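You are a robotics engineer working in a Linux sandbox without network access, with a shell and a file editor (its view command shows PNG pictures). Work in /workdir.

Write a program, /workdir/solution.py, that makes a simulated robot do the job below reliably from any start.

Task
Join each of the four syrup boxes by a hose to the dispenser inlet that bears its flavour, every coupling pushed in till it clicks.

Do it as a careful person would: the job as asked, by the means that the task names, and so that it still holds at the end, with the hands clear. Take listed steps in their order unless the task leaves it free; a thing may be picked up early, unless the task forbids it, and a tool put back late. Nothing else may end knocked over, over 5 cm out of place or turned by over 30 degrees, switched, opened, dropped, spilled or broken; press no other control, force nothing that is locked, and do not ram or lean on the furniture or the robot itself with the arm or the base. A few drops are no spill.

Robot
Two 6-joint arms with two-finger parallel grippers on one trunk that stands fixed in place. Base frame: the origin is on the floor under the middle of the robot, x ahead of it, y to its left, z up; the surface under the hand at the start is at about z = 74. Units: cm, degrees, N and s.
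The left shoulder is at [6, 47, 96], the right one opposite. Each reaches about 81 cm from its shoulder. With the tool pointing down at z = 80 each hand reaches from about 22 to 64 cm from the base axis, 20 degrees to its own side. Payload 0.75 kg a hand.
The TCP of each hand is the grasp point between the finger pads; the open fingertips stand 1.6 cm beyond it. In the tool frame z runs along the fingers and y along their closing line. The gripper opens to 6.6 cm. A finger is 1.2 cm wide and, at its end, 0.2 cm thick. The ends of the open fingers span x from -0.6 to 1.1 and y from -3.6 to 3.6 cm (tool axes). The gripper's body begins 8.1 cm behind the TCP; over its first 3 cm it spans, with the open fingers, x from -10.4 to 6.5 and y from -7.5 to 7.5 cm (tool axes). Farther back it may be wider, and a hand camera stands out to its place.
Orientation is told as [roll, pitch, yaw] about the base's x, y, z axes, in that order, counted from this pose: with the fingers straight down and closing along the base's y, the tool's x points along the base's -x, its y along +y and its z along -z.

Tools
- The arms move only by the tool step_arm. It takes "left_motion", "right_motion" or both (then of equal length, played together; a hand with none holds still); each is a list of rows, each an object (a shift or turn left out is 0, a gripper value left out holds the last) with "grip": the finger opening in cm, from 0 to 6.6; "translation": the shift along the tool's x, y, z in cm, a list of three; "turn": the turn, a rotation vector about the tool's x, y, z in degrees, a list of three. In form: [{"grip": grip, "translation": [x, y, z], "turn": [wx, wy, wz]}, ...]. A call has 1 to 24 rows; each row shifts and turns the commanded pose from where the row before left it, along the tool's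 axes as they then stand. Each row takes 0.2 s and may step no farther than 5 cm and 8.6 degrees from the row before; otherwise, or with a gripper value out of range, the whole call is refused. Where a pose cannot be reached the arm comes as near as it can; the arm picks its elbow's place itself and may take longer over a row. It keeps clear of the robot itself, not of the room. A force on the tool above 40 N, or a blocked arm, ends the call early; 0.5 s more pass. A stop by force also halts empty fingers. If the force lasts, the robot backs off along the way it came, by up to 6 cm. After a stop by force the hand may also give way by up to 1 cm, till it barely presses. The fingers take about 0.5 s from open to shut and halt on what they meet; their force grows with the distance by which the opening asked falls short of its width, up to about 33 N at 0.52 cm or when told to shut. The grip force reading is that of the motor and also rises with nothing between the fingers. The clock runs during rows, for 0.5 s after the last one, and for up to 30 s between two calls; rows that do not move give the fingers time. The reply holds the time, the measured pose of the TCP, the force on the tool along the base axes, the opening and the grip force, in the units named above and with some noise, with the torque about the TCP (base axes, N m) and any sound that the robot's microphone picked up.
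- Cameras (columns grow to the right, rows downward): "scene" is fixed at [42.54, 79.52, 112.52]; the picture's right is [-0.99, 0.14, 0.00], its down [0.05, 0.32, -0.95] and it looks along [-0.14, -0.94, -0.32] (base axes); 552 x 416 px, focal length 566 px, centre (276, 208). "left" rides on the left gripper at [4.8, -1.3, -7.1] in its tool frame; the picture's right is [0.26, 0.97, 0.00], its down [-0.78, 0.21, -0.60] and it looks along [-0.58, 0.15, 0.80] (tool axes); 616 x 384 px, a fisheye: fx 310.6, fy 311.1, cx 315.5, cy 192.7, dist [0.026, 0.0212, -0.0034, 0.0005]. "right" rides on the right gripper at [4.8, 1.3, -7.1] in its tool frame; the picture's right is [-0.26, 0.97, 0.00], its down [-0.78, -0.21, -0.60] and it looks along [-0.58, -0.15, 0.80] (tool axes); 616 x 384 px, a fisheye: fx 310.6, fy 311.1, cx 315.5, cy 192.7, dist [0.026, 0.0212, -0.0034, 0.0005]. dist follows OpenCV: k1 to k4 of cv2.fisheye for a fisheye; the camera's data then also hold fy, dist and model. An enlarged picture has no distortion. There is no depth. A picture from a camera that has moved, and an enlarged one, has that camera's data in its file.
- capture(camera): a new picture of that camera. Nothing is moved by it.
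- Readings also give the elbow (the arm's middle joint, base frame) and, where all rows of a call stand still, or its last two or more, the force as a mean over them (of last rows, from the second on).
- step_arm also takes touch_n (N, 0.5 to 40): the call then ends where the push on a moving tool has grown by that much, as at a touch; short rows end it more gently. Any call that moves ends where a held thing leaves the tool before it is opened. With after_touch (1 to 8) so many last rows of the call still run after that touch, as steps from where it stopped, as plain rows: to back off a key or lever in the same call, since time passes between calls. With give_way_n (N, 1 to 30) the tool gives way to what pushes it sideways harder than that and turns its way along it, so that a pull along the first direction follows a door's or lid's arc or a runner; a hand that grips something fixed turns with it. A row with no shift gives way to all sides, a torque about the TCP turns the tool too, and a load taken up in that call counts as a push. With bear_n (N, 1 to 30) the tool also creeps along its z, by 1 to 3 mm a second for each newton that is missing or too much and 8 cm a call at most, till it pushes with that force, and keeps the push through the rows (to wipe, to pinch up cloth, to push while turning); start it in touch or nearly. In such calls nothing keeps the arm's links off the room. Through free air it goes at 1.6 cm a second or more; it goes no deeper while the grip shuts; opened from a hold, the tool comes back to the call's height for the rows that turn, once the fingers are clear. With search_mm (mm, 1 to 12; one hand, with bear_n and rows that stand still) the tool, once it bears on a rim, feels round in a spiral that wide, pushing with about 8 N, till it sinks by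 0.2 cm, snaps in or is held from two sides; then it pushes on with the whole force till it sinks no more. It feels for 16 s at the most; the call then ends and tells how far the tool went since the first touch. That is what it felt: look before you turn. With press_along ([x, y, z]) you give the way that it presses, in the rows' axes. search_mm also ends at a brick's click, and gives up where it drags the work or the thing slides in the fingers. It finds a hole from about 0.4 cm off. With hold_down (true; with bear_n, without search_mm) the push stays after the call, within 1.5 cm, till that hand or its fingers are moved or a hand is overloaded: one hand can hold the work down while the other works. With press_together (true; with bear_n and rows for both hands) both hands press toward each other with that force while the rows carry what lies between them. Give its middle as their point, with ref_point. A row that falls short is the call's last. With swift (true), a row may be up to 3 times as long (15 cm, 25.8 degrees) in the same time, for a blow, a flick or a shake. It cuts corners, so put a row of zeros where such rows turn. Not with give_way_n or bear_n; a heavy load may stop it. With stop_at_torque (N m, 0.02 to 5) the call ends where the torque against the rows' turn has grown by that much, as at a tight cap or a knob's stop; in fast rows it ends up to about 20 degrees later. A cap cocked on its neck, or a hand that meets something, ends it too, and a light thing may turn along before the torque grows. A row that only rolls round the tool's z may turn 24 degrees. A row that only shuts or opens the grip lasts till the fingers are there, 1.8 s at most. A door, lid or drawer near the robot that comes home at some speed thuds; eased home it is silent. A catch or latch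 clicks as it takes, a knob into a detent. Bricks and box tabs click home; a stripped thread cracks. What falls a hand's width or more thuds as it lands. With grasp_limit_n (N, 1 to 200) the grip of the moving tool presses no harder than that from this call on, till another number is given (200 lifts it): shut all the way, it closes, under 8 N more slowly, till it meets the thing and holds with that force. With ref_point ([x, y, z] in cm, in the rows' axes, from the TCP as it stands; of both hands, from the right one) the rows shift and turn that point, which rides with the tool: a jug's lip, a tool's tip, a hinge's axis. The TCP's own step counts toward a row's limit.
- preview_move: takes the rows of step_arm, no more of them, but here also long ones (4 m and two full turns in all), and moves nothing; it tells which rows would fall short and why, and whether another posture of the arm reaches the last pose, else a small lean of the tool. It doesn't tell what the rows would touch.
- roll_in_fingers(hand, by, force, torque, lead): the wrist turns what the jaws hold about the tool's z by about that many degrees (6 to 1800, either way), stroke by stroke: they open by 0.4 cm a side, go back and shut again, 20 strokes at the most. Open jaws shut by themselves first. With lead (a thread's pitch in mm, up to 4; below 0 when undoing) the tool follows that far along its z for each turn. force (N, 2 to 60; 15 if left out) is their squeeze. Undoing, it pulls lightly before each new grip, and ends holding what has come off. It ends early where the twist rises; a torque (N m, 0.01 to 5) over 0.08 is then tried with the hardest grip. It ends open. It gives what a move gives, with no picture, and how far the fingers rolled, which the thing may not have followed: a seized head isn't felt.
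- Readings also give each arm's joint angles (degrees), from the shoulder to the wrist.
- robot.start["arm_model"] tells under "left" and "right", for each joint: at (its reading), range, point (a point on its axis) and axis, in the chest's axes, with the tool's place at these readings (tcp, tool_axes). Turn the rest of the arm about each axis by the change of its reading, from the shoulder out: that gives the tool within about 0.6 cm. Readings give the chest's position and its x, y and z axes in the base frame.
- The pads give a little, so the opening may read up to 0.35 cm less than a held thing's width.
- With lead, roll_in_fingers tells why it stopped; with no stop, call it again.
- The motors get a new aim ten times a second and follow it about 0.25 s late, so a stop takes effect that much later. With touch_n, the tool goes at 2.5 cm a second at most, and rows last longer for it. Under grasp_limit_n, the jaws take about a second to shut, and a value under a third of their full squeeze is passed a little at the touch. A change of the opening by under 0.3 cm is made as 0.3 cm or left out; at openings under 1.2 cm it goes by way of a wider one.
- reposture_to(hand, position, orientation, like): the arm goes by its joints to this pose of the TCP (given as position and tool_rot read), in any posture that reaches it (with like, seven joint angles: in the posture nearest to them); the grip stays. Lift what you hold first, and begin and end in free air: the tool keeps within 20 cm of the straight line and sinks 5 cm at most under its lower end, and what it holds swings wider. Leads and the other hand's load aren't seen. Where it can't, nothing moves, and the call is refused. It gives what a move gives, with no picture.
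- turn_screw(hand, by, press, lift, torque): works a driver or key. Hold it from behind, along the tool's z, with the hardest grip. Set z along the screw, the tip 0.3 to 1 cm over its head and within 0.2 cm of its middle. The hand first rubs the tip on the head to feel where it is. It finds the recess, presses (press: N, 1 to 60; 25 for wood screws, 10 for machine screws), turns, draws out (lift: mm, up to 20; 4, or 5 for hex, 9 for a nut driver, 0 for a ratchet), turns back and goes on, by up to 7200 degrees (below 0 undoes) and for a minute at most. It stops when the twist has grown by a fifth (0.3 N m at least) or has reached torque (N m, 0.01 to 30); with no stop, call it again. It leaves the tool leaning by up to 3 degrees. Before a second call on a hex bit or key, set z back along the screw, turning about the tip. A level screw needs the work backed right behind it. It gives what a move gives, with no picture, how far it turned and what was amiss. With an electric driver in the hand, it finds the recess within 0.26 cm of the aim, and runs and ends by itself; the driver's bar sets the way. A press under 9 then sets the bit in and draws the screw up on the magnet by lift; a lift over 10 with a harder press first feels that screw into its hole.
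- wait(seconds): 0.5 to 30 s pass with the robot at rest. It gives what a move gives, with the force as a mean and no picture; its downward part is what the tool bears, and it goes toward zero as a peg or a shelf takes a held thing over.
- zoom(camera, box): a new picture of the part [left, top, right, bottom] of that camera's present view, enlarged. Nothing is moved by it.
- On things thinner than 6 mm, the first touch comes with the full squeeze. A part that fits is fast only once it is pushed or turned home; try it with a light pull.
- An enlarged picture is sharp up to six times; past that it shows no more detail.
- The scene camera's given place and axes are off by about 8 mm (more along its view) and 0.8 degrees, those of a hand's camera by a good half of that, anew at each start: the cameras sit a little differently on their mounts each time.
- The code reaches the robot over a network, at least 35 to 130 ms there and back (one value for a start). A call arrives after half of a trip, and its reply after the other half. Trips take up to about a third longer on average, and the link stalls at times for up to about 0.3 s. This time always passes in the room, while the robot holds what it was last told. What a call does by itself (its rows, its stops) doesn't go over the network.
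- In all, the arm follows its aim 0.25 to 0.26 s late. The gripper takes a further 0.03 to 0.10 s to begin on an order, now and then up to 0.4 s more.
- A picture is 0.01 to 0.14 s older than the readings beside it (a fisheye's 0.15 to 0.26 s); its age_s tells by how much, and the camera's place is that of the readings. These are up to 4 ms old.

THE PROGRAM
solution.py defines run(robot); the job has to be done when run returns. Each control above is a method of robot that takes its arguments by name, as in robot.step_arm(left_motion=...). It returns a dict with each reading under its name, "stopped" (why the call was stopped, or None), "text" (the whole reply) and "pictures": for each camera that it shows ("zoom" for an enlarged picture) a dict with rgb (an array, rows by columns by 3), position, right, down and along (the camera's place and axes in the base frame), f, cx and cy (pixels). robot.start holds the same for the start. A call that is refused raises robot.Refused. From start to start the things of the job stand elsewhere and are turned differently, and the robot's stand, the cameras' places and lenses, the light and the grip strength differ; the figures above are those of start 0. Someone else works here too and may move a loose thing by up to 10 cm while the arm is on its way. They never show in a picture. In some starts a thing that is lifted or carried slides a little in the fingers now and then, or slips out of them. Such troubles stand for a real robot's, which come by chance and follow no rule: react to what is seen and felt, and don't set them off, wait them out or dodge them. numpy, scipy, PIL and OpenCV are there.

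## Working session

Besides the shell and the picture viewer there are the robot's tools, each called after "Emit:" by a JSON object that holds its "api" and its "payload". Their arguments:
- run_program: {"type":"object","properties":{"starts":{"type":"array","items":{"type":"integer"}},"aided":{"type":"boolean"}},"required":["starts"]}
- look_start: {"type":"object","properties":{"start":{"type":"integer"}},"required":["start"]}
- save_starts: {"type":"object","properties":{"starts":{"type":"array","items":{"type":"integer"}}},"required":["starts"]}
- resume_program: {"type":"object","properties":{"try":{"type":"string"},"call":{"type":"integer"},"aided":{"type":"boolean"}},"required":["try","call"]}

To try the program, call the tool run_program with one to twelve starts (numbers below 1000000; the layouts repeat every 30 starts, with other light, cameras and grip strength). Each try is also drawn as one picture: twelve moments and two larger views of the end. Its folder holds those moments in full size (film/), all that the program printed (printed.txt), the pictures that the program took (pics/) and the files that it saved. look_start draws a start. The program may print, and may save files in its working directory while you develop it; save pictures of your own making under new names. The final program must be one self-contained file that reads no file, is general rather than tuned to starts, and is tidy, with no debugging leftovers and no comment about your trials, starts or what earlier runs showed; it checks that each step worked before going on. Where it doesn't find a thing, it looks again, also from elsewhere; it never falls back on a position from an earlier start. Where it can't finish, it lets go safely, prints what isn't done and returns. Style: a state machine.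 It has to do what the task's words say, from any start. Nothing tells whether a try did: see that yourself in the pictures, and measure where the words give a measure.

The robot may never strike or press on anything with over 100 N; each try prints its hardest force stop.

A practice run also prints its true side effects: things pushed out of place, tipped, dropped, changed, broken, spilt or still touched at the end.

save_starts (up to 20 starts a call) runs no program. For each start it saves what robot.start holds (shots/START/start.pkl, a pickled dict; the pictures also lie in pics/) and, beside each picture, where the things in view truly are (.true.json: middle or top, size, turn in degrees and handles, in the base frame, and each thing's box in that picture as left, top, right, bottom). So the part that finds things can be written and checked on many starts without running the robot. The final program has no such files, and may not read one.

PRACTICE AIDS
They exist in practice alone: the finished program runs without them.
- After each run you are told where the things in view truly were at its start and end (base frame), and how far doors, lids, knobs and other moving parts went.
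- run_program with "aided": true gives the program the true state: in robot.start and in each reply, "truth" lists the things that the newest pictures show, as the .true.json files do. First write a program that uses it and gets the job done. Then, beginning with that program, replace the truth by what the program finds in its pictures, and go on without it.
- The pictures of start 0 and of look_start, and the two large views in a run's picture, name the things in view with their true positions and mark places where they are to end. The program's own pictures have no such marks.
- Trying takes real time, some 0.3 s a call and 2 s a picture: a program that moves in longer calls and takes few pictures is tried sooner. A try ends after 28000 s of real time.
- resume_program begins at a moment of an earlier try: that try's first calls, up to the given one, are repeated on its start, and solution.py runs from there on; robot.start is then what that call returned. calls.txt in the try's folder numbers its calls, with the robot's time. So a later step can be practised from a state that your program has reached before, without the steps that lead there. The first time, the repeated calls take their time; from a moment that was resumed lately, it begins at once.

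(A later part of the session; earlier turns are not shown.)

```bash
cd /workdir; cat dev/parts/f_hand.py dev/parts/g_job.py
```

```text
# ------------------------------------------------------------------ handling a coupling

def hover(arm, goal, **options):
    """Goes to a pose by way of the height at which the hand clears the boxes."""
    above = goal.raised_to(CARRY_HEIGHT + 2)
    arm.follow(arm.route(arm.aim, above if arm.reaches(above) else goal) + [goal], **options)


def look_from_above(arm, survey, coupling, grasp):
    """How far off the survey this arm finds a coupling, when it looks from just above it."""
    middle, forward = coupling.at(COUPLING.middle), coupling.axis if grasp.backward else -coupling.axis
    for tilt, roll in sorted(itertools.product((0, 12, 25, 35), (0, 12, -12, 24, -24)), key=np.linalg.norm):
        axes = hand_axes(forward, tilt, roll)
        pose = Pose(middle - axes @ (arm.camera + [-8, 0, 22]), axes).raised_to(CARRY_HEIGHT + 1)
        if arm.reaches(pose, spare=1) and survey.obstacles.hand_clearance(pose, 6.6) > 2.5:
            break
    else:
        raise Setback('there is no room to look at the coupling')
    hover(arm, pose, grip=6.6)
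    area = HoseMap([arm.picture()], middle - 10, middle + 10)
    offset, likeness = area.offset_from(survey.map, middle)
    note('  above', tilt, roll, offset, likeness)
    keep('above', area, coupling, offset)
    if likeness < 0.4:
        raise Setback('the hoses no longer lie as they did')
    return offset


def see_lying(arm, guess, roughly):
    """A lying coupling, from a close look at where it is guessed to be, `roughly` or by an earlier look."""
    middle = guess.at(COUPLING.middle)
    picture = arm.close_up(arm.picture(), middle, 5 if roughly else 4)
    coupling, share = guess, 0
    if not roughly:
        coupling, share = locate(picture, COUPLING, guess, shifts_in_view(picture, middle, 0.6, 0.5), [guess.axis])
    if share < 0.7:
        axes = axes_near(unit(guess.axis * [1, 1, 0]), (-12, -6, 0, 6, 12), (-12, -6, 0, 5, 10, 15))
        shifts = shifts_in_view(picture, middle, 1.8 if roughly else 0.8, 1.5)
        coupling, share = max((coupling, share), locate(picture, COUPLING, guess, shifts, axes), key=lambda fit: fit[1])
    note('  lying', coupling.origin - guess.origin, coupling.axis, share)
    if share < LEAST_SHARE:
        raise Setback('the coupling is not where it was')
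    return coupling


def take(arm, survey, coupling, grasp):
    """Picks a lying coupling up; returns how it lies in the tool's axes."""
    offset = look_from_above(arm, survey, coupling, grasp)
    coupling = coupling.shifted(offset)
    hover(arm, backed_off(grasp.pose(coupling), 5.5), grip=4.2)
    coupling = see_lying(arm, coupling, roughly=True)
    arm.correct(backed_off(grasp.pose(coupling), 3.2))
    coupling = see_lying(arm, coupling, roughly=False)
    goal, upward = grasp.pose(coupling), grasp.upward(coupling)
    arm.correct(goal.shifted(2.4 * upward), grip=grasp.opening)
    arm.correct(goal.shifted(1.6 * upward))
    arm.correct(goal.shifted(-0.4 * upward), touch_n=6)
    note('  down', (arm.pose.position - goal.position) @ axes_along(coupling.axis).T)
    if (arm.pose.position - goal.position) @ upward > 1:
        raise Setback('a finger has come down on something')
    arm.grip(0, grasp_limit_n=12 if grasp.on_hose else 200)
    note('  opening', arm.opening)
    check_grip(arm, grasp)
    held = coupling.to_tool(arm.pose)
    lifted = arm.aim.shifted(1.5 * UP)
    arm.follow([lifted, lifted.shifted(2 * coupling.axis + UP), backed_off(lifted, 5).raised_to(CARRY_HEIGHT)], step=2.5)
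    check_grip(arm, grasp)
    return held


def check_grip(arm, grasp):
    least, most = (0.25, 1.3) if grasp.on_hose else (1.35, 2.0)
    if not least < arm.opening < most:
        raise Setback('the fingers do not hold the coupling')


def lay_down(arm, place, grasp):
    goal = grasp.pose(place)
    hover(arm, goal.shifted(3 * UP), step=3)
    arm.follow([arm.aim.shifted(-5 * UP)], touch_n=7)
    note('  laid', arm.pose.position - goal.position)


def let_go(arm):
    """Opens the fingers a little and draws them off upward."""
    arm.aim = arm.aim if np.linalg.norm(arm.aim.position - arm.pose.position) < 5 else arm.pose
    arm.grip(max(3.0, arm.opening), grasp_limit_n=200)
    if arm.aim.position[2] < CARRY_HEIGHT:
        clear = backed_off(arm.aim, 5)
        arm.follow([clear, clear.raised_to(CARRY_HEIGHT + 2)], step=2.5)


def see_held(arm, picture, held, wide):
    """The coupling between the fingers, in the tool's axes; `held` tells about where it is."""
    guess = held.to_base(arm.pose)
    coupling, share = (guess, 0) if wide else refine(picture, COUPLING, guess)
    if share < 0.65:
        shifts = grid(np.arange(-1.4, 1.41, 0.1), np.arange(-0.4, 0.41, 0.1), np.arange(-0.9, 0.91, 0.15))
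        pitched = [turn(np.radians(pitch) * arm.pose.axes[:, 1]) @ guess.axis for pitch in range(-20, 21, 5)]
        coupling, share = max((coupling, share), locate(picture, COUPLING, guess, shifts @ axes_along(guess.axis), pitched),
                              key=lambda fit: fit[1])
    note('  held', coupling.to_tool(arm.pose), share)
    if share < LEAST_SHARE:
        raise Setback('the coupling cannot be seen between the fingers')
    return coupling.to_tool(arm.pose)


def fingertip_view(arm, overview):
    return arm.close_up(overview, overview.eye + 10 * overview.ray((320, 175)), 3.8)


def search_socket(arm, overview, flavour, guess):
    """The socket of this flavour near the guess, as the overview shows it, or None."""
    middle = guess.at(SOCKET.middle)
    spots = overview.point(np.reshape(colour_spots(overview, flavour, overview.pixels_per_cm(middle), 0.06), (-1, 2)), middle[2])
    for spot in sorted(spots, key=lambda spot: np.linalg.norm(spot - middle))[:2]:
        if np.linalg.norm(spot - middle) < 13:
            socket = fit_socket(arm.close_up(overview, spot, 3.5), flavour, spot, guess.axis, (-16, -8, 0, 8, 16), 2.5)
            note('  spot', spot - middle, socket)
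            if socket is not None:
                return socket
    return None


def find_socket(arm, held, flavour, guess, roll):
    """Carries the coupling to above the socket and looks for it; returns the hold and the socket as seen from there."""
    axes = plugging_pose(held, guess, 0, roll).axes
    for sight in ((-4.5, -7, 20), (-4.5, 7, 20), (-10, -9, 24), (-2, 9, 24)):
        pose = Pose(guess.origin - axes @ (arm.camera + np.multiply(sight, [1, -arm.side, 1])), axes).raised_to(CARRY_HEIGHT)
        if arm.reaches(pose):
            arm.travel(pose, step=3.5)
            overview = arm.picture()
            socket = search_socket(arm, overview, flavour, guess)
            if socket is not None:
                return see_held(arm, fingertip_view(arm, overview), held, wide=True), socket
    raise Setback('the socket is not to be seen')


class Plugging:
    """Leads a held coupling into a socket by sight, and presses it home."""

    def __init__(self, arm, held, socket, flavour, roll):
        self.arm, self.held, self.socket, self.roll = arm, held, socket, roll
        front = self.pose(4.5)
        arm.travel(front.shifted(front.axes @ [0, -1.2 * arm.side, 0] + 0.7 * UP), step=3)
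        self.overview, middle = arm.picture(), socket.at(SOCKET.middle)
        self.socket = fit_socket(arm.close_up(self.overview, middle, 3.5), flavour, middle, socket.axis, range(-10, 11, 5), 1.5)
        if self.socket is None:
            raise Setback('the socket is lost from sight')
        self.lags, self.twist = {}, 0

    def pose(self, gap, twist=0):
        return plugging_pose(self.held, self.socket, gap, self.roll + twist)

    def tip(self):
        """How deep the tip is in the socket, and how far off its axis."""
        depth, *aside = axes_along(self.socket.axis) @ (self.arm.pose.to_base(self.held.origin) - self.socket.origin)
        return depth, np.linalg.norm(aside)

    def measure(self, settled):
        """Fits the coupling and the socket anew in one picture; a `settled` socket keeps its axis."""
        picture = fingertip_view(self.arm, self.overview)
        self.held = see_held(self.arm, picture, self.held, wide=False)
        coupling = self.held.to_base(self.arm.pose)
        options = dict(fixed_axis=settled, covered=lambda points: COUPLING.hides(coupling, picture.eye, points))
        fit = refine(picture, SOCKET, self.socket, **options)
        if fit[1] < 0.7:
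            shifts = shifts_in_view(picture, self.socket.at(SOCKET.middle), 0.8, 0.5)
            axes = axes_near(self.socket.axis, (0,) if settled else (-5, 0, 5))
            fit = max(fit, locate(picture, SOCKET, self.socket, shifts, axes, **options), key=lambda fit: fit[1])
        if fit[1] < LEAST_SHARE:
            raise Setback('the socket is lost from sight')
        self.socket = fit[0]
        note('  socket', *fit, 'tip', *self.tip(), np.degrees(axes_along(self.socket.axis) @ -coupling.axis)[1:])

    def rehearse(self):
        """Twists to and fro in free air, to learn how the joints lag either way."""
        for twist in (-TWIST, TWIST, -TWIST):
            self.arm.follow([self.pose(3, twist)], step=3)
            self.lags[twist] = self.arm.lag()
        self.arm.follow([self.pose(3)], step=3)

    def line_up(self):
        for gap in (2.4, 1.7, 1.1, 0.5, 0.35, 0.25):
            self.arm.correct(self.pose(gap))
            self.measure(settled=gap < 1.5)
            if gap < 1 and self.tip()[1] < 0.1:
                return

    def enter(self):
        """Pushes straight on from before the mouth; returns whether the tip has gone in."""
        arm = self.arm
        arm.correct(self.pose(0.05))
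        lag, axis = arm.lag(), self.socket.axis
        for force in (3, 6, 9, 12, 15, 18):
            pose = self.pose(-np.clip(self.tip()[0] + 0.15, 0, STEM_LENGTH))
            arm.follow([arm.pressing(pose, lag, force * axis, self.socket.origin)], step=3)
            note('   straight', force, *self.tip(), np.array(arm.reply[arm.name + '_force']))
            if self.tip()[0] > 0.7 or self.tip()[1] > 0.5:
                break
        self.measure(settled=True)
        return self.tip()[0] > 0.3 and self.tip()[1] < 0.25

    def strokes(self, forces):
        """Presses with these forces in turn while twisting to and fro, which eases the seal; yields after each stroke."""
        arm = self.arm
        for force, twist in itertools.product(forces, (TWIST, -TWIST, TWIST, -TWIST)):
            gap = -min(self.tip()[0], STEM_LENGTH + 0.3)
            arm.follow([arm.pressing(self.pose(gap, angle), self.lags[twist], force * self.socket.axis, self.socket.origin)
                        for angle in np.linspace(self.twist, twist, 5)], step=3)
            self.twist = twist
            note('   stroke', force, twist, *self.tip(), np.array(arm.reply[arm.name + '_force']), arm.clicks)
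            yield

    def ease_off(self):
        arm = self.arm
        arm.follow([arm.pressing(arm.pose, np.mean(list(self.lags.values()), 0), np.zeros(3), self.socket.origin)], step=3)

    def press_home(self):
        """Returns whether the coupling has clicked home; if not, it is out of the socket again."""
        clicks = self.arm.clicks
        if self.enter() and self.arm.clicks == clicks:
            for _ in self.strokes((12, 14, 16, 18, 20, 22, 24)):
                if self.arm.clicks > clicks or self.tip()[1] > 0.7:
                    break
        if self.arm.clicks > clicks:
            self.ease_off()
            return True
        self.draw_out()
        return False

    def draw_out(self):
        if self.tip()[0] > 0.3 and not any(self.tip()[0] < 0 for _ in self.strokes((-6, -10, -14, -17, -20))):
            self.ease_off()
            raise Stuck('the coupling neither clicks nor comes out')
        self.arm.follow([self.pose(1.5, self.twist), self.pose(3)], step=2)
        self.twist = 0


class Stuck(Setback):
    """The coupling sits in a socket, so the hand must not carry it off."""


# ------------------------------------------------------------------ the job

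class Job:
    """A state machine: each state is a method that returns the next one.

    A hose goes to its box first and is then traced from there to its other end, which goes to the inlet.
    A coupling that no one hand can both pick and plug is first laid down where one can.
    """
    MOST_ROUNDS = 45

    def __init__(self, robot):
        self.robot = robot
        self.arms = {arm.side: arm for arm in (Arm(robot, 'left'), Arm(robot, 'right'))}
        self.arm = None
        self.surveys, self.inlets = {}, {}
        self.order, self.plugged, self.failures = [], set(), []
        self.rounds = self.setbacks = self.doubts = 0
        self.target = self.coupling = self.grasp = self.held = self.socket = self.roll = self.hint = None
        self.after_pick = self.taker = None

    def run(self):
        state = self.find_the_sockets
        while state is not None:
            note(f'[{max(a.reply["time"] for a in self.arms.values()):.0f}]', state.__name__)
            try:
                state = state()
            except (Setback, self.robot.Refused) as trouble:
                note('SETBACK', state.__name__, trouble)
                self.setbacks += 1
                state = self.recover(state, trouble)

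    def recover(self, failed, trouble):
        """The state that follows on a setback."""
        if failed == self.pick:
            self.failures.append((self.coupling, self.grasp))
        if failed in (self.carry, self.insert) and self.arm.opening > 0.3 and not isinstance(trouble, Stuck):
            return self.put_down
        if failed == self.release:
            return self.look if self.order else self.find_the_sockets
        return self.release

    def use(self, arm):
        """Makes this the working arm, with the other out of its way."""
        if arm is not self.arm:
            other = self.arms[-arm.side]
            other.travel(Pose(np.array([30, 42 * other.side, 104]), hand_axes(X, 0)))
            self.arm = arm

    def survey_side(self, side):
        self.use(self.arms[side])
        known = self.surveys[side].sockets if side in self.surveys else {}
        self.surveys[side] = Survey(self.arm, self.setbacks, known, self.plugged)
        return self.surveys[side]

    @property
    def survey(self):
        return self.surveys[self.side_of[self.target[0]]]

    def expected_socket(self, arm):
        flavour, kind = self.target
        return self.inlets[arm.side][flavour] if kind == 'inlet' else self.survey.sockets[self.target]

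    # ---- states

    def find_the_sockets(self):
        self.rounds += 1
        if self.rounds > len(Survey.SPOTS):
            return self.finish
        surveys = [self.survey_side(side) for side in (-1, 1)]
        inlets, boxes = {}, {}
        for flavour in FLAVOURS:
            seen = [(survey.sockets[flavour, 'inlet'], survey.map.eye) for survey in surveys if (flavour, 'inlet') in survey.sockets]
            for survey in surveys:
                aside = (survey.sockets[flavour, 'box'].origin - survey.dispenser)[1] if (flavour, 'box') in survey.sockets else 0
                if aside * survey.side > 0:
                    boxes[flavour] = aside
            if not seen or flavour not in boxes:
                raise Setback(f'the {flavour} box or inlet is not to be seen')
            weights = [np.linalg.norm(line.origin - eye) ** -4 for line, eye in seen]
            origin, axis = np.average([line for line, _ in seen], 0, weights)
            inlets[flavour] = Line(origin, unit(axis))
        self.inlets = {side: inlets for side in self.arms}
        self.side_of = {flavour: int(np.sign(aside)) for flavour, aside in boxes.items()}
        flavours = sorted(boxes, key=lambda flavour: (boxes[flavour] < 0, -abs(boxes[flavour])))
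        self.order = list(itertools.product(flavours, ('box', 'inlet')))
        self.target = self.order[0]
        return self.choose

    def look(self):
        self.rounds += 1
        self.target = next((key for key in self.order if key not in self.plugged), None)
        if self.target is None or self.rounds > self.MOST_ROUNDS:
            return self.finish
        self.survey_side(self.survey.side)
        return self.choose

    def choose(self):
        """Settles which coupling which hand takes how, and whether it goes to the socket or to another place first."""
        survey, (flavour, kind) = self.survey, self.target
        doubtful = False
        if kind == 'box':
            candidates = survey.first_ends()
        else:
            candidates = survey.far_ends((flavour, 'box'), self.hint)
            doubtful = len(candidates) > 1 and candidates[1][0] - candidates[0][0] < 3 and self.doubts < 2
            note('  ends', *[f'{cost:.1f}@{end.at(3)[:2]}' for cost, end in candidates[:4]])
            candidates = candidates[:1]
        plugging = {(arm, tilt): plugging_roll(arm, survey, self.target, self.expected_socket(arm), nominal_hold(tilt), 1)
                    for arm in self.arms.values() for tilt in (25, 35)}
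        plugging = {way: found[0] for way, found in plugging.items() if found is not None}
        note('  target', self.target, {(a.name, t): round(c, 1) for (a, t), c in plugging.items()})
        if not plugging or not candidates:
            raise Setback('no coupling is to be seen' if plugging else 'no hand reaches the socket')
        self.taker = min(plugging, key=plugging.get)[0]
        ways = [(cost, arm, [grasp for grasp in PLUGGING_GRASPS if grasp.tilt == tilt], self.carry)
                for (arm, tilt), cost in plugging.items() if not doubtful]
        ways += [(min(plugging.values()) + 7, arm, SHIFTING_GRASPS, self.put_down) for arm in self.arms.values()]
        plans = []
        for (rank, coupling), (cost, arm, grasps, then) in itertools.product(candidates, ways):
            found = best_grasp(arm, survey, coupling, grasps, self.failures)
            if found is not None:
                plans.append((rank + cost + found[0], arm, coupling, found[1], then))
        if not plans:
            raise Setback('no coupling can be grasped')
        cost, arm, self.coupling, self.grasp, self.after_pick = min(plans, key=lambda plan: plan[0])
        note('  plan', cost, arm.name, self.coupling, self.grasp, self.after_pick.__name__, 'doubtful' * int(doubtful))
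        keep('plan', self)
        self.doubts += doubtful
        self.use(arm)
        return self.pick

    def pick(self):
        self.held = take(self.arm, self.survey, self.coupling, self.grasp)
        return self.after_pick

    def carry(self):
        """Brings the coupling to above the socket, and finds the socket and the roll of the hand for it."""
        arm, (flavour, kind) = self.arm, self.target
        guess = self.expected_socket(arm)
        way = plugging_roll(arm, self.survey, self.target, guess, nominal_hold(self.grasp.tilt), 1)
        arm.renew_aim()
        self.held, self.socket = find_socket(arm, self.held, flavour, guess, way[1])
        check_grip(arm, self.grasp)
        if kind == 'inlet':
            shift = (self.socket.origin - guess.origin) * [1, 1, 0]
            self.inlets[arm.side] = {name: line.shifted(shift) for name, line in self.inlets[arm.side].items()}
        way = plugging_roll(arm, self.survey, self.target, self.socket, self.held, 0)
        note('  roll', way, 'place', -self.held.origin @ self.held.axis)
        if way is None:
            raise Setback('the socket is out of reach with this hold')
        if -self.held.origin @ self.held.axis < 2.45:
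            raise Setback('the fingers are too near the tip')
        self.roll = way[1]
        return self.insert

    def insert(self):
        plugging = Plugging(self.arm, self.held, self.socket, self.target[0], self.roll)
        plugging.rehearse()
        for _ in range(3):
            plugging.line_up()
            if plugging.press_home():
                self.plugged.add(self.target)
                self.failures, self.hint, self.doubts = [], None, 0
                note('PLUGGED', self.target)
                return self.release
        raise Setback('the coupling does not click')

    def put_down(self):
        arm, survey = self.arm, self.survey
        if arm.pose.position[2] < CARRY_HEIGHT - 3:
            back = arm.aim.shifted(3 * self.held.to_base(arm.aim).axis)
            arm.follow([back, back.raised_to(CARRY_HEIGHT)], step=2)
        anchor = survey.plugged.get((self.target[0], 'box'))
        self.hint, laying = resting_place(survey, arm, self.grasp, self.taker, self.coupling, anchor, away=8)
        note('  rest', self.hint, laying)
        lay_down(arm, self.hint, laying)
        return self.release

    def release(self):
        let_go(self.arm)
        return self.look if self.order else self.find_the_sockets

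    def finish(self):
        for side in self.arms:
            self.use(self.arms[side])
        keep('final', self)
        for flavour, kind in itertools.product(FLAVOURS, ('box', 'inlet')):
            if (flavour, kind) not in self.plugged:
                print(f'Not done: no coupling has clicked into the {flavour} {kind}.')


def run(robot):
    Job(robot).run()
```

```bash
cd /workdir; cat dev/dbg.py dev/off.py dev/sum.py dev/show.py dev/at.py dev/res.py; python3 dev/sum.py 027
```

```text
# ---- development helpers
import pickle
np.set_printoptions(precision=2, suppress=True, linewidth=220)
def fmt(a):
    if isinstance(a, Line): return f'L({a.origin} {a.axis})'
    if isinstance(a, (float, np.floating)): return f'{a:.2f}'
    return str(a)
def note(*a):
    with open('log.txt', 'a') as f: print(*[fmt(x) for x in a], f'#{_count[0]}', file=f)
_count = [0]
def save_img(name, rgb):
    _count[0] += 1
    cv2.imwrite(f'd{_count[0]:03d}_{name}.jpg', rgb[..., ::-1], [1, 88])
def draw_fit(picture, shape, line, text=''):
    im = (255 * (picture.rgb / 255.) ** 0.7).astype('u1').copy()
    im[~picture.clear, 2] = 120
    for u in picture.project(shape.outline(line, picture.eye)[0]):
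        if np.isfinite(u).all() and np.abs(u).max() < 5000: cv2.circle(im, (int(u[0]), int(u[1])), 1, (255, 0, 0), -1)
    cv2.putText(im, text, (5, 40), 0, 0.8, (255, 255, 0), 2)
    return im
_locate, _refine, _inside = locate, refine, [0]
def locate(picture, shape, *a, **k):
    _inside[0] = 1; r = _locate(picture, shape, *a, **k); _inside[0] = 0
    if r[1] < 0.65 and shape in (SOCKET, COUPLING):
        st = {**{k: v for k, v in picture.__dict__.items() if k not in ('log', 'rgb', 'clear')}, 'rgb': cv2.imencode('.png', picture.rgb)[1], 'clear': np.packbits(picture.clear)}
        pickle.dump((st, shape is SOCKET, tuple(a[0])), open(f'l{_count[0] + 1:03d}.pkl', 'wb'))
    save_img('loc_' + ('S' if shape is SOCKET else 'C'), draw_fit(picture, shape, r[0], f'{r[1]:.2f}')); return r
def refine(picture, shape, *a, **k):
    r = _refine(picture, shape, *a, **k)
    if not _inside[0]: save_img('ref_' + ('S' if shape is SOCKET else 'C'), draw_fit(picture, shape, r[0], f'{r[1]:.2f}'))
    return r
def truth_marks(things, C=None, S=None):
    C = [] if C is None else C; S = {} if S is None else S
    for t in things:
        if t['name'] == 'syrup hose': hose = t
        if 'coupling' in t['name']:
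            c = np.array(t['centre']); k = np.array(hose['corners']); d = np.linalg.norm(k - c, axis=1); a = unit(k[d.argmin()] - c)
            if d.min() < 3.2 and not any(np.linalg.norm(o.at(2.85) - c) < 1 for o in C): C.append(Line(c - 2.85 * a, a))
        if 'box' in t['name']:
            a = heading(np.radians(t['yaw'] + 90)); S[t['name'].split()[0], 'box'] = Line(np.array([*t['centre'][:2], 78.2]) - 11.6 * a, a)
        if 'disp' in t['name']:
            for n, dy in zip(('mint', 'lemon', 'grape', 'peach'), (7.5, 2.5, -2.5, -7.5)): S[n, 'inlet'] = Line(np.array([t['centre'][0] - 11.6, t['centre'][1] + dy, 78.2]), X)
    return C, S

def topdown(m, im=None, k=2):
    if im is None: im=np.clip(np.exp(m.log)-15,0,255).astype('u1')
    elif im.ndim==2: im=np.dstack([(np.clip(im,0,1)*255).astype('u1')]*3)
    out=cv2.resize(np.ascontiguousarray(np.swapaxes(im,0,1)[::-1,::-1]),None,fx=k,fy=k)
    def px(p):
        c=(np.asarray(p)[...,:2]-m.low)/m.CELL*k
        return np.stack([out.shape[1]-c[...,1],out.shape[0]-c[...,0]],-1).round().astype(int)
    return out,px
_kept = {}
def draw_survey(s, ends=(), coupling=None, text=''):
    im, px = topdown(s.map, k=1.5)
    for k, l in s.sockets.items(): cv2.line(im, px(s.map.image_of(l.origin)), px(s.map.image_of(l.at(2))), (0, 0, 0), 1)
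    for c in s.loose: cv2.circle(im, px(c.at(3.1)), 3, (0, 160, 0) if any(c is o for o in s.own) else (0, 0, 0), -1)
    for (cost, end, hose), col in zip(ends[:2], ((255, 0, 0), (0, 0, 255))):
        if len(hose.path) > 1: cv2.polylines(im, [px(hose.path)], False, col, 1)
    for cost, end, hose in [e for i, e in enumerate(ends) if not any(same_coupling(e[1], o[1]) for o in ends[:i])][:3]:
        cv2.putText(im, f'{cost:.0f}', px(end.at(-1.5)), 0, .5, (255, 255, 0), 1)
    if coupling is not None: cv2.circle(im, px(coupling.at(3.1)), 13, (255, 0, 255), 1)
    cv2.putText(im, text, (5, im.shape[0] - 8), 0, .55, (255, 255, 0), 2)
    return im
def keep(what, *a):
    if what == 'survey':
        pictures, known, plugged, arm = a; _count[0] += 1; _kept.pop('ends', None)
        state = [{**{k: v for k, v in p.__dict__.items() if k not in ('log', 'rgb', 'clear')}, 'rgb': cv2.imencode('.png', p.rgb)[1], 'clear': np.packbits(p.clear)} for p in pictures]
        pickle.dump(dict(pictures=state, known={k: tuple(v) for k, v in known.items()}, plugged=set(plugged), side=arm.side, truth=_kept.pop('truth', None)), open(f's{_count[0]:03d}.pkl', 'wb'))
        note('  survey', f's{_count[0]:03d}')
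    if what == 'ends': _kept['ends'] = a[1]
    if what == 'plan':
        j = a[0]; save_img('map', draw_survey(j.survey, _kept.get('ends', ()), j.coupling, f'{_count[0]} {j.target[0]} {j.target[1]} {j.arm.name} {j.after_pick.__name__}'))
    if what == 'above':
        area, c, off = a; im, px = topdown(area, k=3); cv2.line(im, px(c.shifted(off).origin), px(c.shifted(off).at(5.7)), (255, 0, 0), 1); save_img('above', im)
    if what == 'final':
        j = a[0]; print('rounds', j.rounds, 'setbacks', j.setbacks, 'plugged', len(j.plugged))
        for side in (1, -1):
            try: save_img('map', draw_survey(j.survey_side(side), text='final'))
            except Setback as e: note('final', e)
        j.use(j.arms[1])

Job.MOST_ROUNDS = 20
_recover = Job.recover
def _rec(self, *a):
    if self.setbacks >= 6: self.rounds = 99
    return _recover(self, *a)
Job.recover = _rec
import glob,json,os,sys,pickle,types,time
exec(''.join(open(f).read() for f in sorted(glob.glob('/workdir/dev/parts/*.py'))))
_d=open('/workdir/dev/dbg.py').read()
exec(_d.split('_locate, _refine')[0]); exec('def truth_marks'+_d.split('def truth_marks')[1].split('Job.MOST_ROUNDS')[0])
note=lambda *a: print(*[fmt(x) for x in a])
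def keep(what,*a):
    if what=='ends': _kept['ends']=a[1]
sys.path.insert(0,'/workdir/dev')
from show import sheet
def load(f):
    d=json.load(open(f.replace('.png','.json'))); d['rgb']=cv2.imread(f)[...,::-1].copy(); return Picture(d)
def views_of(f, h):
    out=[]
    for v in pickle.load(open(f,'rb'))[h]:
        p=Picture(v['data']); pose=Pose(*v['pose']); p.eye-=pose.axes@v['error']; p.leave_out(Fingers(v['opening']),pose); out.append(p)
    return out
def survey_of(f):
    d=pickle.load(open(f,'rb')); P=[]
    for st in d['pictures']:
        p=Picture.__new__(Picture); p.__dict__.update(st); p.rgb=cv2.imdecode(st['rgb'],1); p.clear=np.unpackbits(st['clear'])[:p.rgb[...,0].size].reshape(p.rgb.shape[:2]).astype(bool)
        p.log=np.log(cv2.GaussianBlur(p.rgb.astype('f4'), (0, 0), 0.8) + 15); P.append(p)
    s=Survey.__new__(Survey); s.side=d['side']; s.pictures=P; s.read(P,{k:Line(*v) for k,v in d['known'].items()},d['plugged']); return s
def arms_of(start):
    r=types.SimpleNamespace(start=pickle.load(open(f'/workdir/shots/{start%30}/start.pkl','rb')))
    return {1:Arm(r,'left'),-1:Arm(r,'right')}
def picture_of(st):
    p=Picture.__new__(Picture); p.__dict__.update(st); p.rgb=cv2.imdecode(st['rgb'],1); p.clear=np.unpackbits(st['clear'])[:p.rgb[...,0].size].reshape(p.rgb.shape[:2]).astype(bool)
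    p.log=np.log(cv2.GaussianBlur(p.rgb.astype('f4'), (0, 0), 0.8) + 15); return p
"""sum.py RUNPREFIX : one line a round"""
import sys,glob,re
for d in sorted(glob.glob(f'/workdir/runs/{sys.argv[1]}*')):
    print('==',d.split('/')[-1]); row=''; tgt=''; n=0; f=''
    for l in open(d+'/log.txt'):
        l=l.rstrip(); k=l.split('#')[-1]
        if l.startswith('  ends'):
            c=[float(x) for x in re.findall(r'(-?[\d.]+)@',l)]; tgt='m%.0f '%(c[1]-c[0]) if len(c)>1 else 'm- '
        if l.startswith('  target'): tgt=''.join(w[0] for w in re.findall(r"'(\w+)'",l)[:2])+' '+tgt
        if l.startswith('  plan'):
            g=re.search(r'place=([\d.]+), tilt=(\d+), roll=(-?\d+), opening=([\d.]+), backward=(\w)',l).groups()
            row+=f" | {tgt}{l.split()[2][0].upper()}"+('' if 'carry' in l else ' shift')+(' ?' if 'doubtful' in l else '')+('' if g[0]=='3.3' and g[4]=='F' else f' p{g[0]}'+'b'*(g[4]=='T')); tgt=''; n=0
        if l.startswith('   str'): n+=1; f=l.split()[1]
        if l.startswith('PLUGGED'): row+=f' OK({n},{f})'
        if l.startswith('SETBACK'): row+=' !!'+tgt+' '.join(w for w in l.split()[1:-1] if w not in('the','is','a','to','be'))[:44]+' #'+k; tgt=''
    print(row)
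import sys,pickle,numpy as np,cv2
def img(p):
    if p.endswith('.pkl'):
        r=pickle.load(open(p,'rb')); return list(r['pictures'].values())[0]['rgb']
    return cv2.imread(p)[...,::-1]
def sheet(ims,cols,out,h=None,labels=None):
    if h: ims=[cv2.resize(i,(int(i.shape[1]*h/i.shape[0]),h),interpolation=cv2.INTER_AREA) for i in ims]
    H=max(i.shape[0] for i in ims);W=max(i.shape[1] for i in ims)
    rows=(len(ims)+cols-1)//cols
    o=np.zeros((rows*H,cols*W,3),np.uint8)
    for k,i in enumerate(ims):
        if i.ndim==2: i=np.dstack([i]*3)
        o[k//cols*H:k//cols*H+i.shape[0],k%cols*W:k%cols*W+i.shape[1]]=i
        if labels: cv2.putText(o,labels[k],(k%cols*W+3,k//cols*H+14),0,0.5,(255,255,0),1,cv2.LINE_AA)
    cv2.imwrite(out,o[...,::-1])
if __name__=='__main__':
    cols=int(sys.argv[1]);h=int(sys.argv[2]);fs=sys.argv[3:]
    sheet([img(f) for f in fs],cols,'/workdir/tmp/v.png',h or None,[f.split('/')[-1] for f in fs])
"""at.py RUN PATTERN [n] : sheet of the debug pictures saved just before log lines that match"""
import sys,re,glob,subprocess
run,pat=sys.argv[1:3]; n=int(sys.argv[3]) if len(sys.argv)>3 else 1; most=int(sys.argv[4]) if len(sys.argv)>4 else 8
files=[]; last=0
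for l in open(f'/workdir/runs/{run}/log.txt'):
    m=re.search(r'#(\d+)$',l.strip())
    if m and re.search(pat,l):
        k=int(m.group(1)); files+=[f for i in range(k-n+1,k+1) for f in glob.glob(f'/workdir/runs/{run}/d{i:03d}_*')]
subprocess.run(['python3','/workdir/dev/show.py','4','400']+files[:most])
def resumed(robot, name, shot):
    now = robot.start
    robot.start = pickle.load(open(f'/workdir/shots/{shot}/start.pkl', 'rb'))
    arm = Arm(robot, name); arm.read(now); arm.aim = arm.pose
    return arm
def heard(arm):
    return (arm.reply['stopped'] or '')[:62], [l for l in arm.reply['text'].split('\n') if l.startswith('heard')]
def torques(arm):
    J = arm.forward(arm.angles)[1]
    return J.T @ np.r_[arm.reply[arm.name + '_force'], 100 * np.array(arm.reply[arm.name + '_torque'])] / 100
== 027_start0
 | lb L OK(9,14) | li m13 L shift | li m16 L shift | li m17 R !!pick finger has come down on something #39 | li m18 R p2.9 !!pick finger has come down on something #44 | li m17 R p3.9 !!pick finger has come down on something #49 | li m16 L shift p4.1 | li m19 R !!pick finger has come down on something #59 | li m24 R p2.9 !!pick finger has come down on something #64 | li m20 R p3.9 !!pick finger has come down on something #69
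== 027_start14
 | lb L OK(8,12) | li m22 L !!pick stopped in row 3 (left hand): held thin #26 | li m22 L p3.9 OK(7,12) | gb L OK(11,14) | gi m18 L shift | gi m9 L !!carry coupling cannot seen between fingers #80 | gi m2 L shift ? | gi m4 L OK(10,14) | pb R OK(9,14) | pi m6 R !!pick finger has come down on something #132 | pi m9 R p3.9 OK(8,14) | mb R !!pick pose out of reach #155 | mb R p2.9 !!pick pose out of reach #158 | mb R p3.9 !!pick pose out of reach #161
== 027_start22
 | lb L OK(11,14) | li m7 L OK(8,14) | gb L OK(14,14) | gi m15 R OK(9,14) | pb R OK(9,14) | pi m28 R OK(10,14) | mb R OK(7,12) | mi m23 R shift | mi m25 R shift | mi m2 R shift ? p6.6 !!pick coupling not where it was #177 | mi m2 R shift ? p6.6 !!pick coupling not where it was #181 | mi m0 L !!pick coupling not where it was #185 | mi m0 L p3.9 !!pick coupling not where it was #189 | mi m3 R shift p6.6 !!pick coupling not where it was #193 | mi m4 R shift p6.6 !!pick coupling not where it was #197
== 027_start27
 | lb L OK(9,14) | li m4 L !!carry coupling cannot seen between fingers #30 | li m4 L OK(11,14) | gb L OK(8,12) | gi m18 L OK(7,12) | pb R OK(10,14) | pi m41 R !!pick pose out of reach #115 | pi m0 R shift ? | pi m7 R p2.9 !!pick pose out of reach #123 | pi m11 R p2.9 !!pick pose out of reach #126 | pi m6 R shift p2.2 | pi m1 R shift ? | pi m11 L !!pick finger has come down on something #141 | pi m8 L p2.9 !!carry stopped in row 16 (left hand): held th #146
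== 027_start3
 | lb L OK(7,12) | li m7 L shift | li m0 R shift ? | li m14 R !!carry fingers are too near tip #40 | li m14 R !!insert socket lost from sight #57 | li m7 R !!insert socket lost from sight #73 | li m14 R OK(8,14) | gb R shift | gb L OK(8,14) | gi m1 R shift ? p6.6 !!pick coupling not where it was #123 | gi m2 R shift ? p6.6 !!pick coupling not where it was #127 | gi m3 R !!pick coupling not where it was #131
== 027_start8
 | lb L OK(7,12) | li m36 R OK(7,12) | gb L OK(10,14) | gi m17 L shift | gi m17 R OK(9,14) | pb R OK(10,14) | pi m31 R OK(7,12) !!mb choose no coupling seen #132 !!mb choose no coupling seen #133 !!mb choose no coupling seen #134 !!mb choose no coupling seen #135 !!mb choose no coupling seen #136 !!mb choose no coupling seen #137
```

```bash
cd /workdir; ls runs/027_start22 | grep -v "^d.*_\(loc\|ref\)" | tr '\n' ' '; python3 dev/show.py 3 420 runs/027_start22/d165_map.jpg runs/027_start22/d170_map.jpg runs/027_start22/d175_map.jpg runs/027_start22/d183_map.jpg runs/027_start22/d177* runs/027_start22/d185*
```

```text
calls.txt d005_map.jpg d006_above.jpg d023_map.jpg d024_above.jpg d045_map.jpg d046_above.jpg d085_map.jpg d086_above.jpg d107_map.jpg d108_above.jpg d125_map.jpg d126_above.jpg d147_map.jpg d148_above.jpg d165_map.jpg d166_above.jpg d170_map.jpg d171_above.jpg d175_map.jpg d176_above.jpg d179_map.jpg d180_above.jpg d183_map.jpg d184_above.jpg d187_map.jpg d188_above.jpg d191_map.jpg d192_above.jpg d195_map.jpg d196_above.jpg d199_map.jpg d201_map.jpg film film.png l025.pkl l027.pkl l059.pkl l062.pkl l065.pkl l089.pkl l090.pkl l129.pkl l151.pkl l177.pkl l181.pkl l185.pkl l189.pkl l193.pkl l197.pkl log.txt pics printed.txt s002.pkl s004.pkl s022.pkl s044.pkl s084.pkl s106.pkl s124.pkl s146.pkl s164.pkl s169.pkl s174.pkl s178.pkl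 s182.pkl s186.pkl s190.pkl s194.pkl s198.pkl s200.pkl solution.py 
```

View /workdir/tmp/v.png

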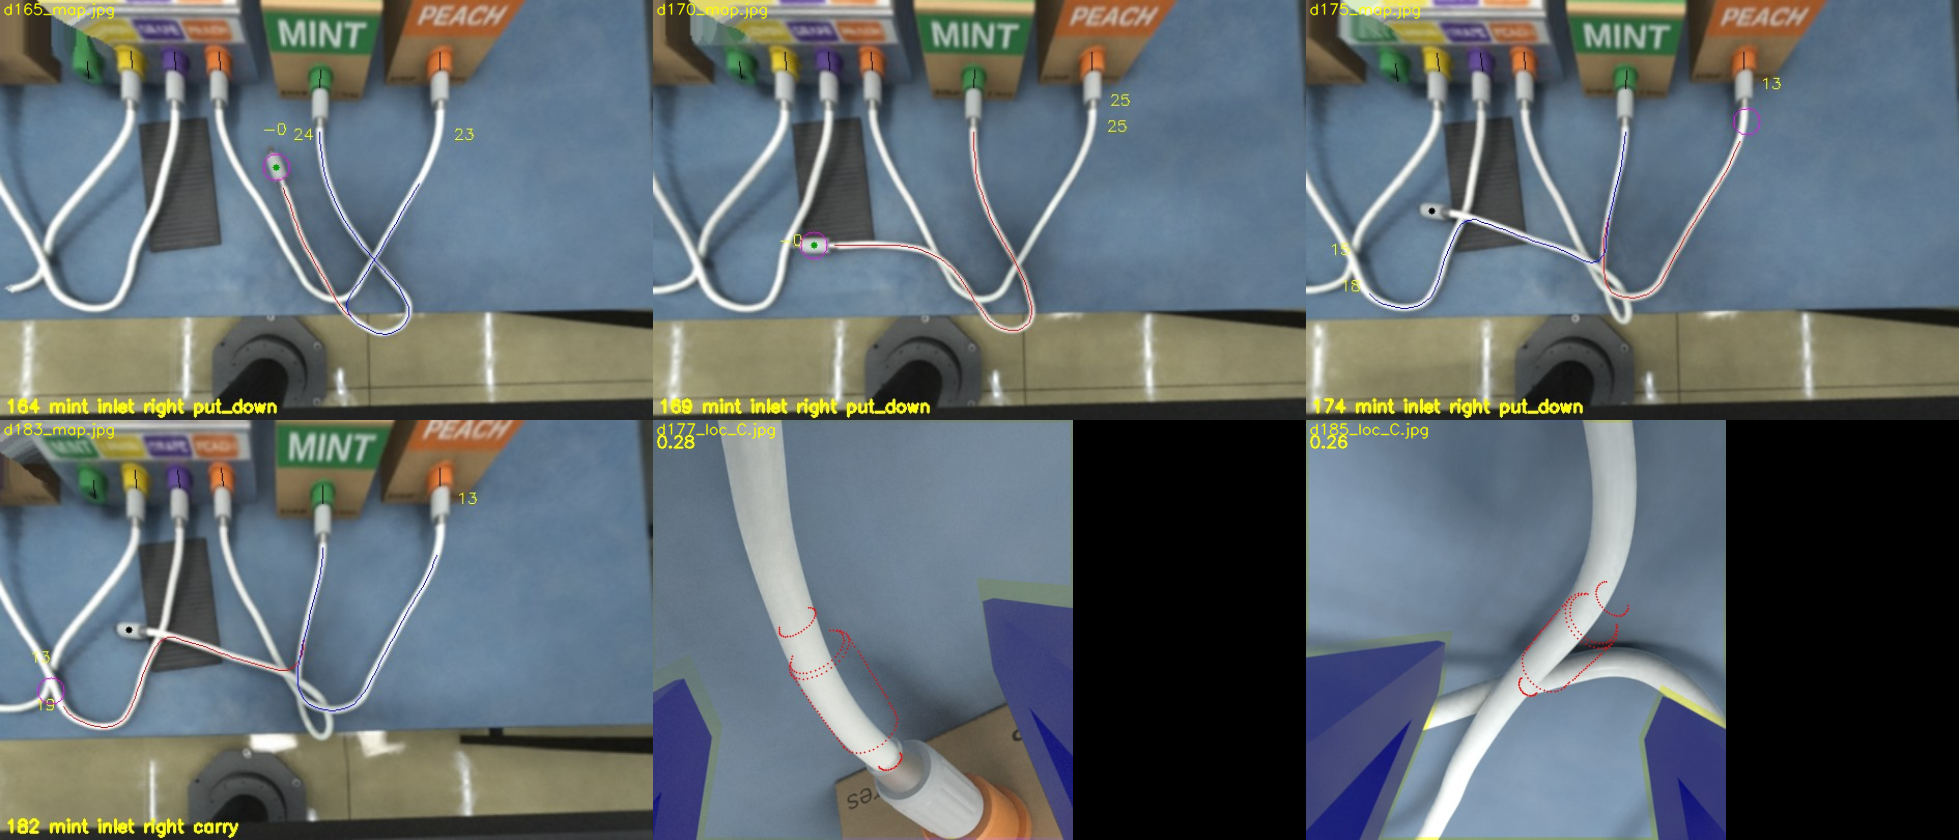

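```bash
cd /workdir; ls runs/027_start3/*_map.jpg | tr '\n' ' '; python3 dev/show.py 4 330 $(ls runs/027_start3/*_map.jpg | head -12)
```

```text
runs/027_start3/d005_map.jpg runs/027_start3/d023_map.jpg runs/027_start3/d028_map.jpg runs/027_start3/d033_map.jpg runs/027_start3/d042_map.jpg runs/027_start3/d059_map.jpg runs/027_start3/d075_map.jpg runs/027_start3/d096_map.jpg runs/027_start3/d101_map.jpg runs/027_start3/d121_map.jpg runs/027_start3/d125_map.jpg runs/027_start3/d129_map.jpg runs/027_start3/d133_map.jpg runs/027_start3/d135_map.jpg 
```

View /workdir/tmp/v.png

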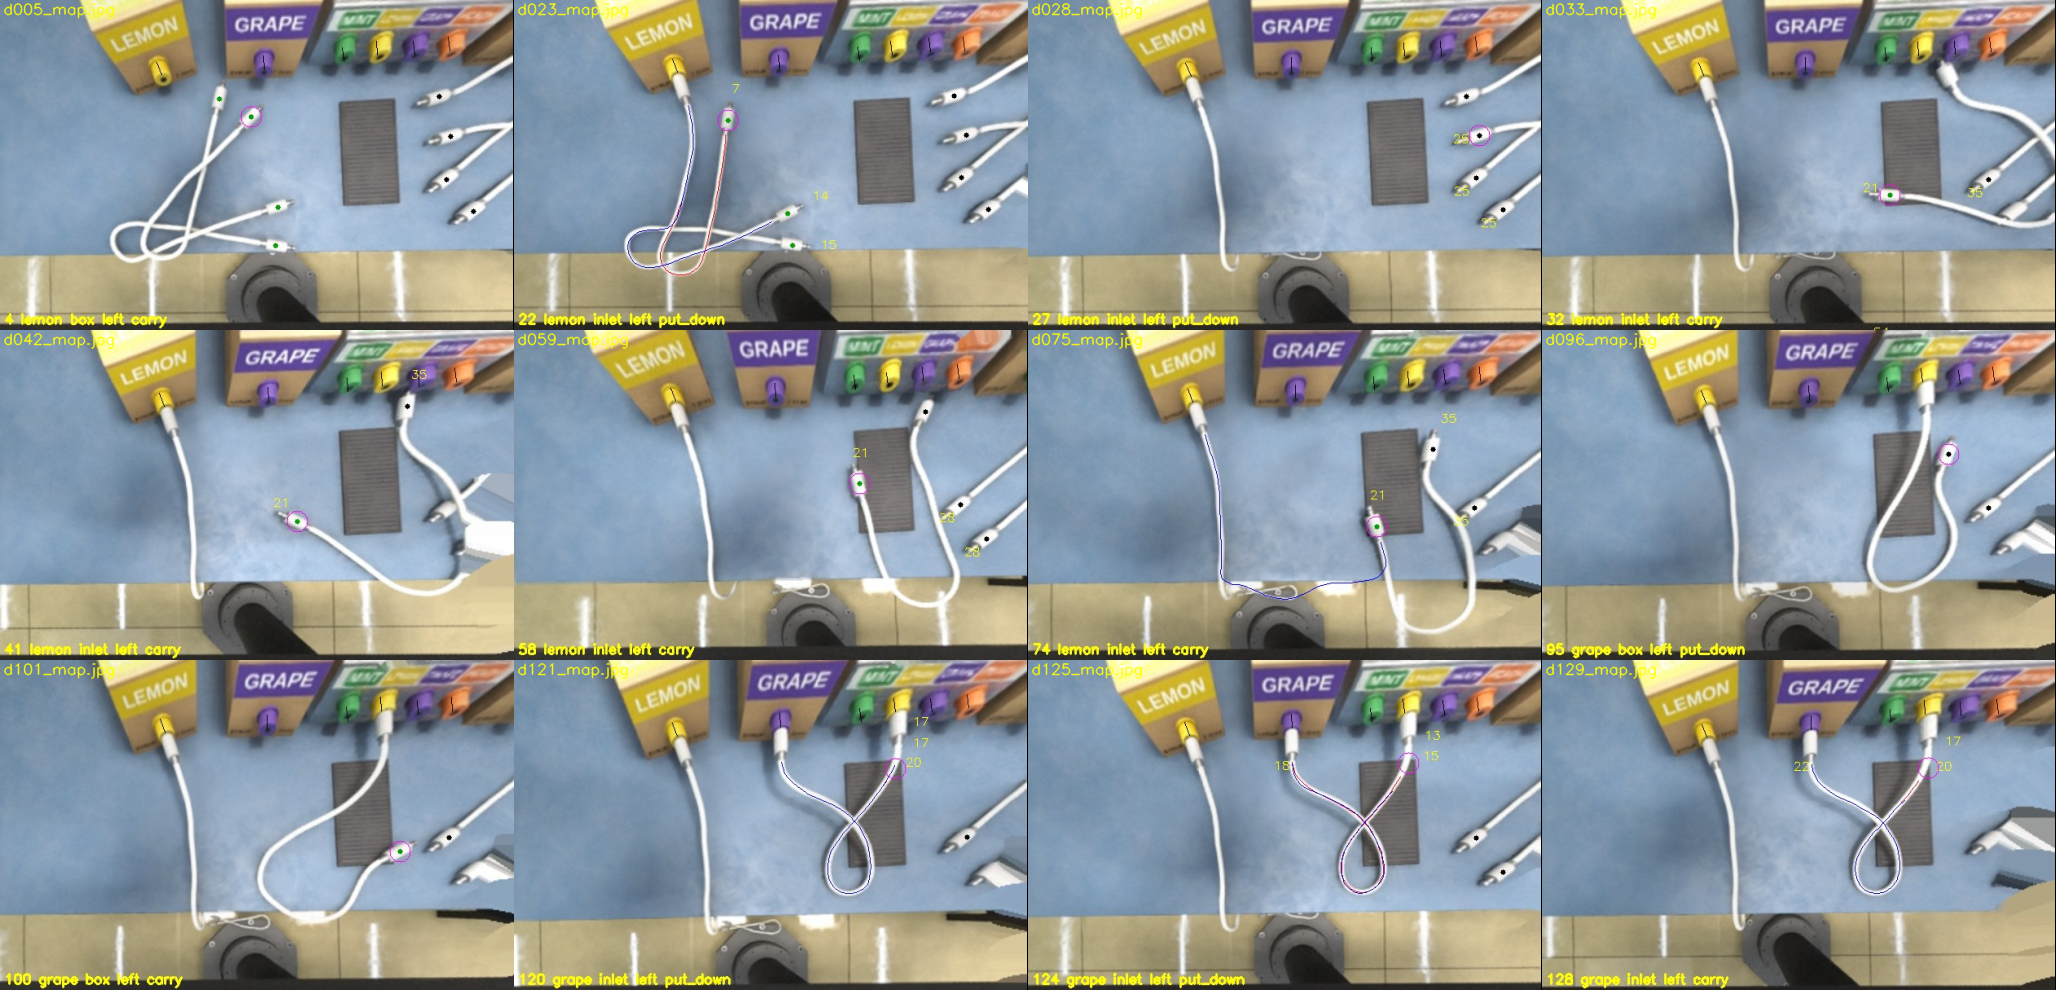

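```bash
cd /workdir; sed -n 1,75p runs/027_start3/log.txt | grep -v "stroke\|straight\|socket\|held" | cut -c1-220; ls runs/027_start3/film; grep -n "" runs/027_start3/calls.txt | sed -n 75,125p | cut -c1-160
```

```text
  camera right [-0.79  0.38 -0.09] 1.00 #1
  survey s002 #2
  camera left [-0.52  0.09 -0.08] 0.97 #3
  survey s004 #4
[25] choose #4
  target ('lemon', 'box') {('left', 25): np.float64(0.0), ('left', 35): np.float64(0.0)} #4
  plan 1.23 left L([52.4  12.95 74.9 ] [-0.71  0.71  0.  ]) Grasp(place=3.3, tilt=25, roll=0, opening=3.4, backward=False) carry  #4
[25] pick #5
  above 0 0 [-0.2 -0.   0. ] 0.94 #5
  lying [-0.21  1.    0.2 ] [-0.71  0.7  -0.01] 0.81 #7
  lying [ 0.08  0.09 -0.05] [-0.71  0.7  -0.02] 0.86 #8
  down [-0.08 -0.2  -0.  ] #8
  opening 1.67 #8
[47] carry #8
  fit L([53.82 28.71 77.96] [ 0.94  0.33 -0.  ]) 0.55 #9
  spot [-0.31  0.18  0.  ] L([53.82 28.71 77.96] [ 0.94  0.33 -0.  ]) #9
  roll (np.float64(0.0), np.float64(-0.0)) place 3.11 #10
[53] insert #10
  fit L([53.85 29.11 78.04] [0.94 0.34 0.  ]) 0.91 #11
PLUGGED ('lemon', 'box') #21
[80] release #21
[84] look #21
  survey s022 #22
[94] choose #22
  ends 7.2@[49.45 21.44] 13.9@[34.2  11.56] 14.6@[28.94 10.75] 32.9@[48.53 26.83] #22
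  target ('lemon', 'inlet') {('right', 25): np.float64(1.9), ('right', 35): np.float64(0.9)} #22
  plan 15.58 left L([52.43 21.05 74.9 ] [-0.99  0.13  0.  ]) Grasp(place=3.3, tilt=25, roll=0, opening=3.4, backward=False) put_down  #22
[94] pick #23
  above 0 0 [-0.   0.2  0. ] 0.94 #23
  lying [-0.07  0.39  0.03] [-0.99  0.15 -0.01] 0.87 #25
  lying [ 0.02  0.03 -0.02] [-0.99  0.15 -0.01] 0.85 #26
  down [-0.1  -0.06  0.02] #26
  opening 1.67 #26
[113] put_down #26
  rest L([42.45  1.15 74.9 ] [-0.97 -0.26 -0.  ]) Grasp(place=3.3, tilt=25, roll=0, opening=2.7, backward=False) #26
  laid [-0.31  0.29  0.31] #26
[120] release #26
[123] look #26
  survey s027 #27
[134] choose #27
  ends 25.0@[ 47.13 -17.62] 25.0@[ 40.1  -17.03] 25.0@[ 34.9  -21.43] 25.0@[ 53.53 -15.42] #27
  target ('lemon', 'inlet') {('right', 25): np.float64(2.2), ('right', 35): np.float64(0.9)} #27
  plan 32.87 right L([ 46.35 -14.72  74.9 ] [ 0.26 -0.97  0.  ]) Grasp(place=3.3, tilt=25, roll=0, opening=3.4, backward=False) put_down doubtful #27
[138] pick #28
  above 0 0 [-0.2  3.   0. ] 0.78 #28
  lying [-0.74 -0.28 -0.77] [ 0.24 -0.97  0.05] 0.86 #30
  lying [-0.14  0.11  0.07] [ 0.24 -0.97  0.04] 0.88 #31
  down [-0.35  0.18  0.25] #31
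  opening 1.67 #31
[157] put_down #31
  rest L([35.45  4.68 74.9 ] [ 0.26 -0.97 -0.  ]) Grasp(place=3.3, tilt=25, roll=0, opening=2.7, backward=False) #31
  laid [0.11 0.23 0.06] #31
[164] release #31
[168] look #31
  survey s032 #32
[182] choose #32
00_0s.png
01_22s.png
02_64s.png
03_88s.png
04_113s.png
05_164s.png
06_211s.png
07_298s.png
08_370s.png
09_461s.png
10_642s.png
11_687s.png
75:75 91.0 s capture
76:76 92.4 s step_arm
77:77 92.5 s capture
78:78 94.0 s step_arm
79:79 94.1 s capture
80:80 99.6 s step_arm
81:81 99.7 s capture
82:82 102.8 s step_arm
83:83 102.9 s capture
84:84 103.0 s zoom
85:85 105.7 s step_arm
86:86 105.8 s capture
87:87 106.0 s zoom
88:88 107.3 s step_arm
89:89 108.3 s step_arm
90:90 110.0 s step_arm
91:91 111.0 s step_arm
92:92 113.2 s step_arm
93:93 117.9 s step_arm
94:94 120.2 s step_arm
95:95 121.0 s step_arm
96:96 123.4 s step_arm
97:97 127.4 s step_arm
98:98 127.5 s capture
99:99 128.9 s step_arm
100:100 129.0 s capture
101:101 130.5 s step_arm
102:102 130.6 s capture
103:103 132.0 s step_arm
104:104 132.1 s capture
105:105 133.6 s step_arm
106:106 133.7 s capture
107:107 138.0 s step_arm
108:108 143.4 s step_arm
109:109 143.5 s capture
110:110 146.4 s step_arm
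111:111 146.5 s capture
112:112 146.7 s zoom
113:113 149.7 s step_arm
114:114 149.8 s capture
115:115 149.9 s zoom
116:116 151.3 s step_arm
117:117 152.3 s step_arm
118:118 154.1 s step_arm
119:119 155.1 s step_arm
120:120 157.2 s step_arm
121:121 161.9 s step_arm
122:122 164.2 s step_arm
123:123 165.2 s step_arm
124:124 167.6 s step_arm
125:125 172.4 s step_arm
```

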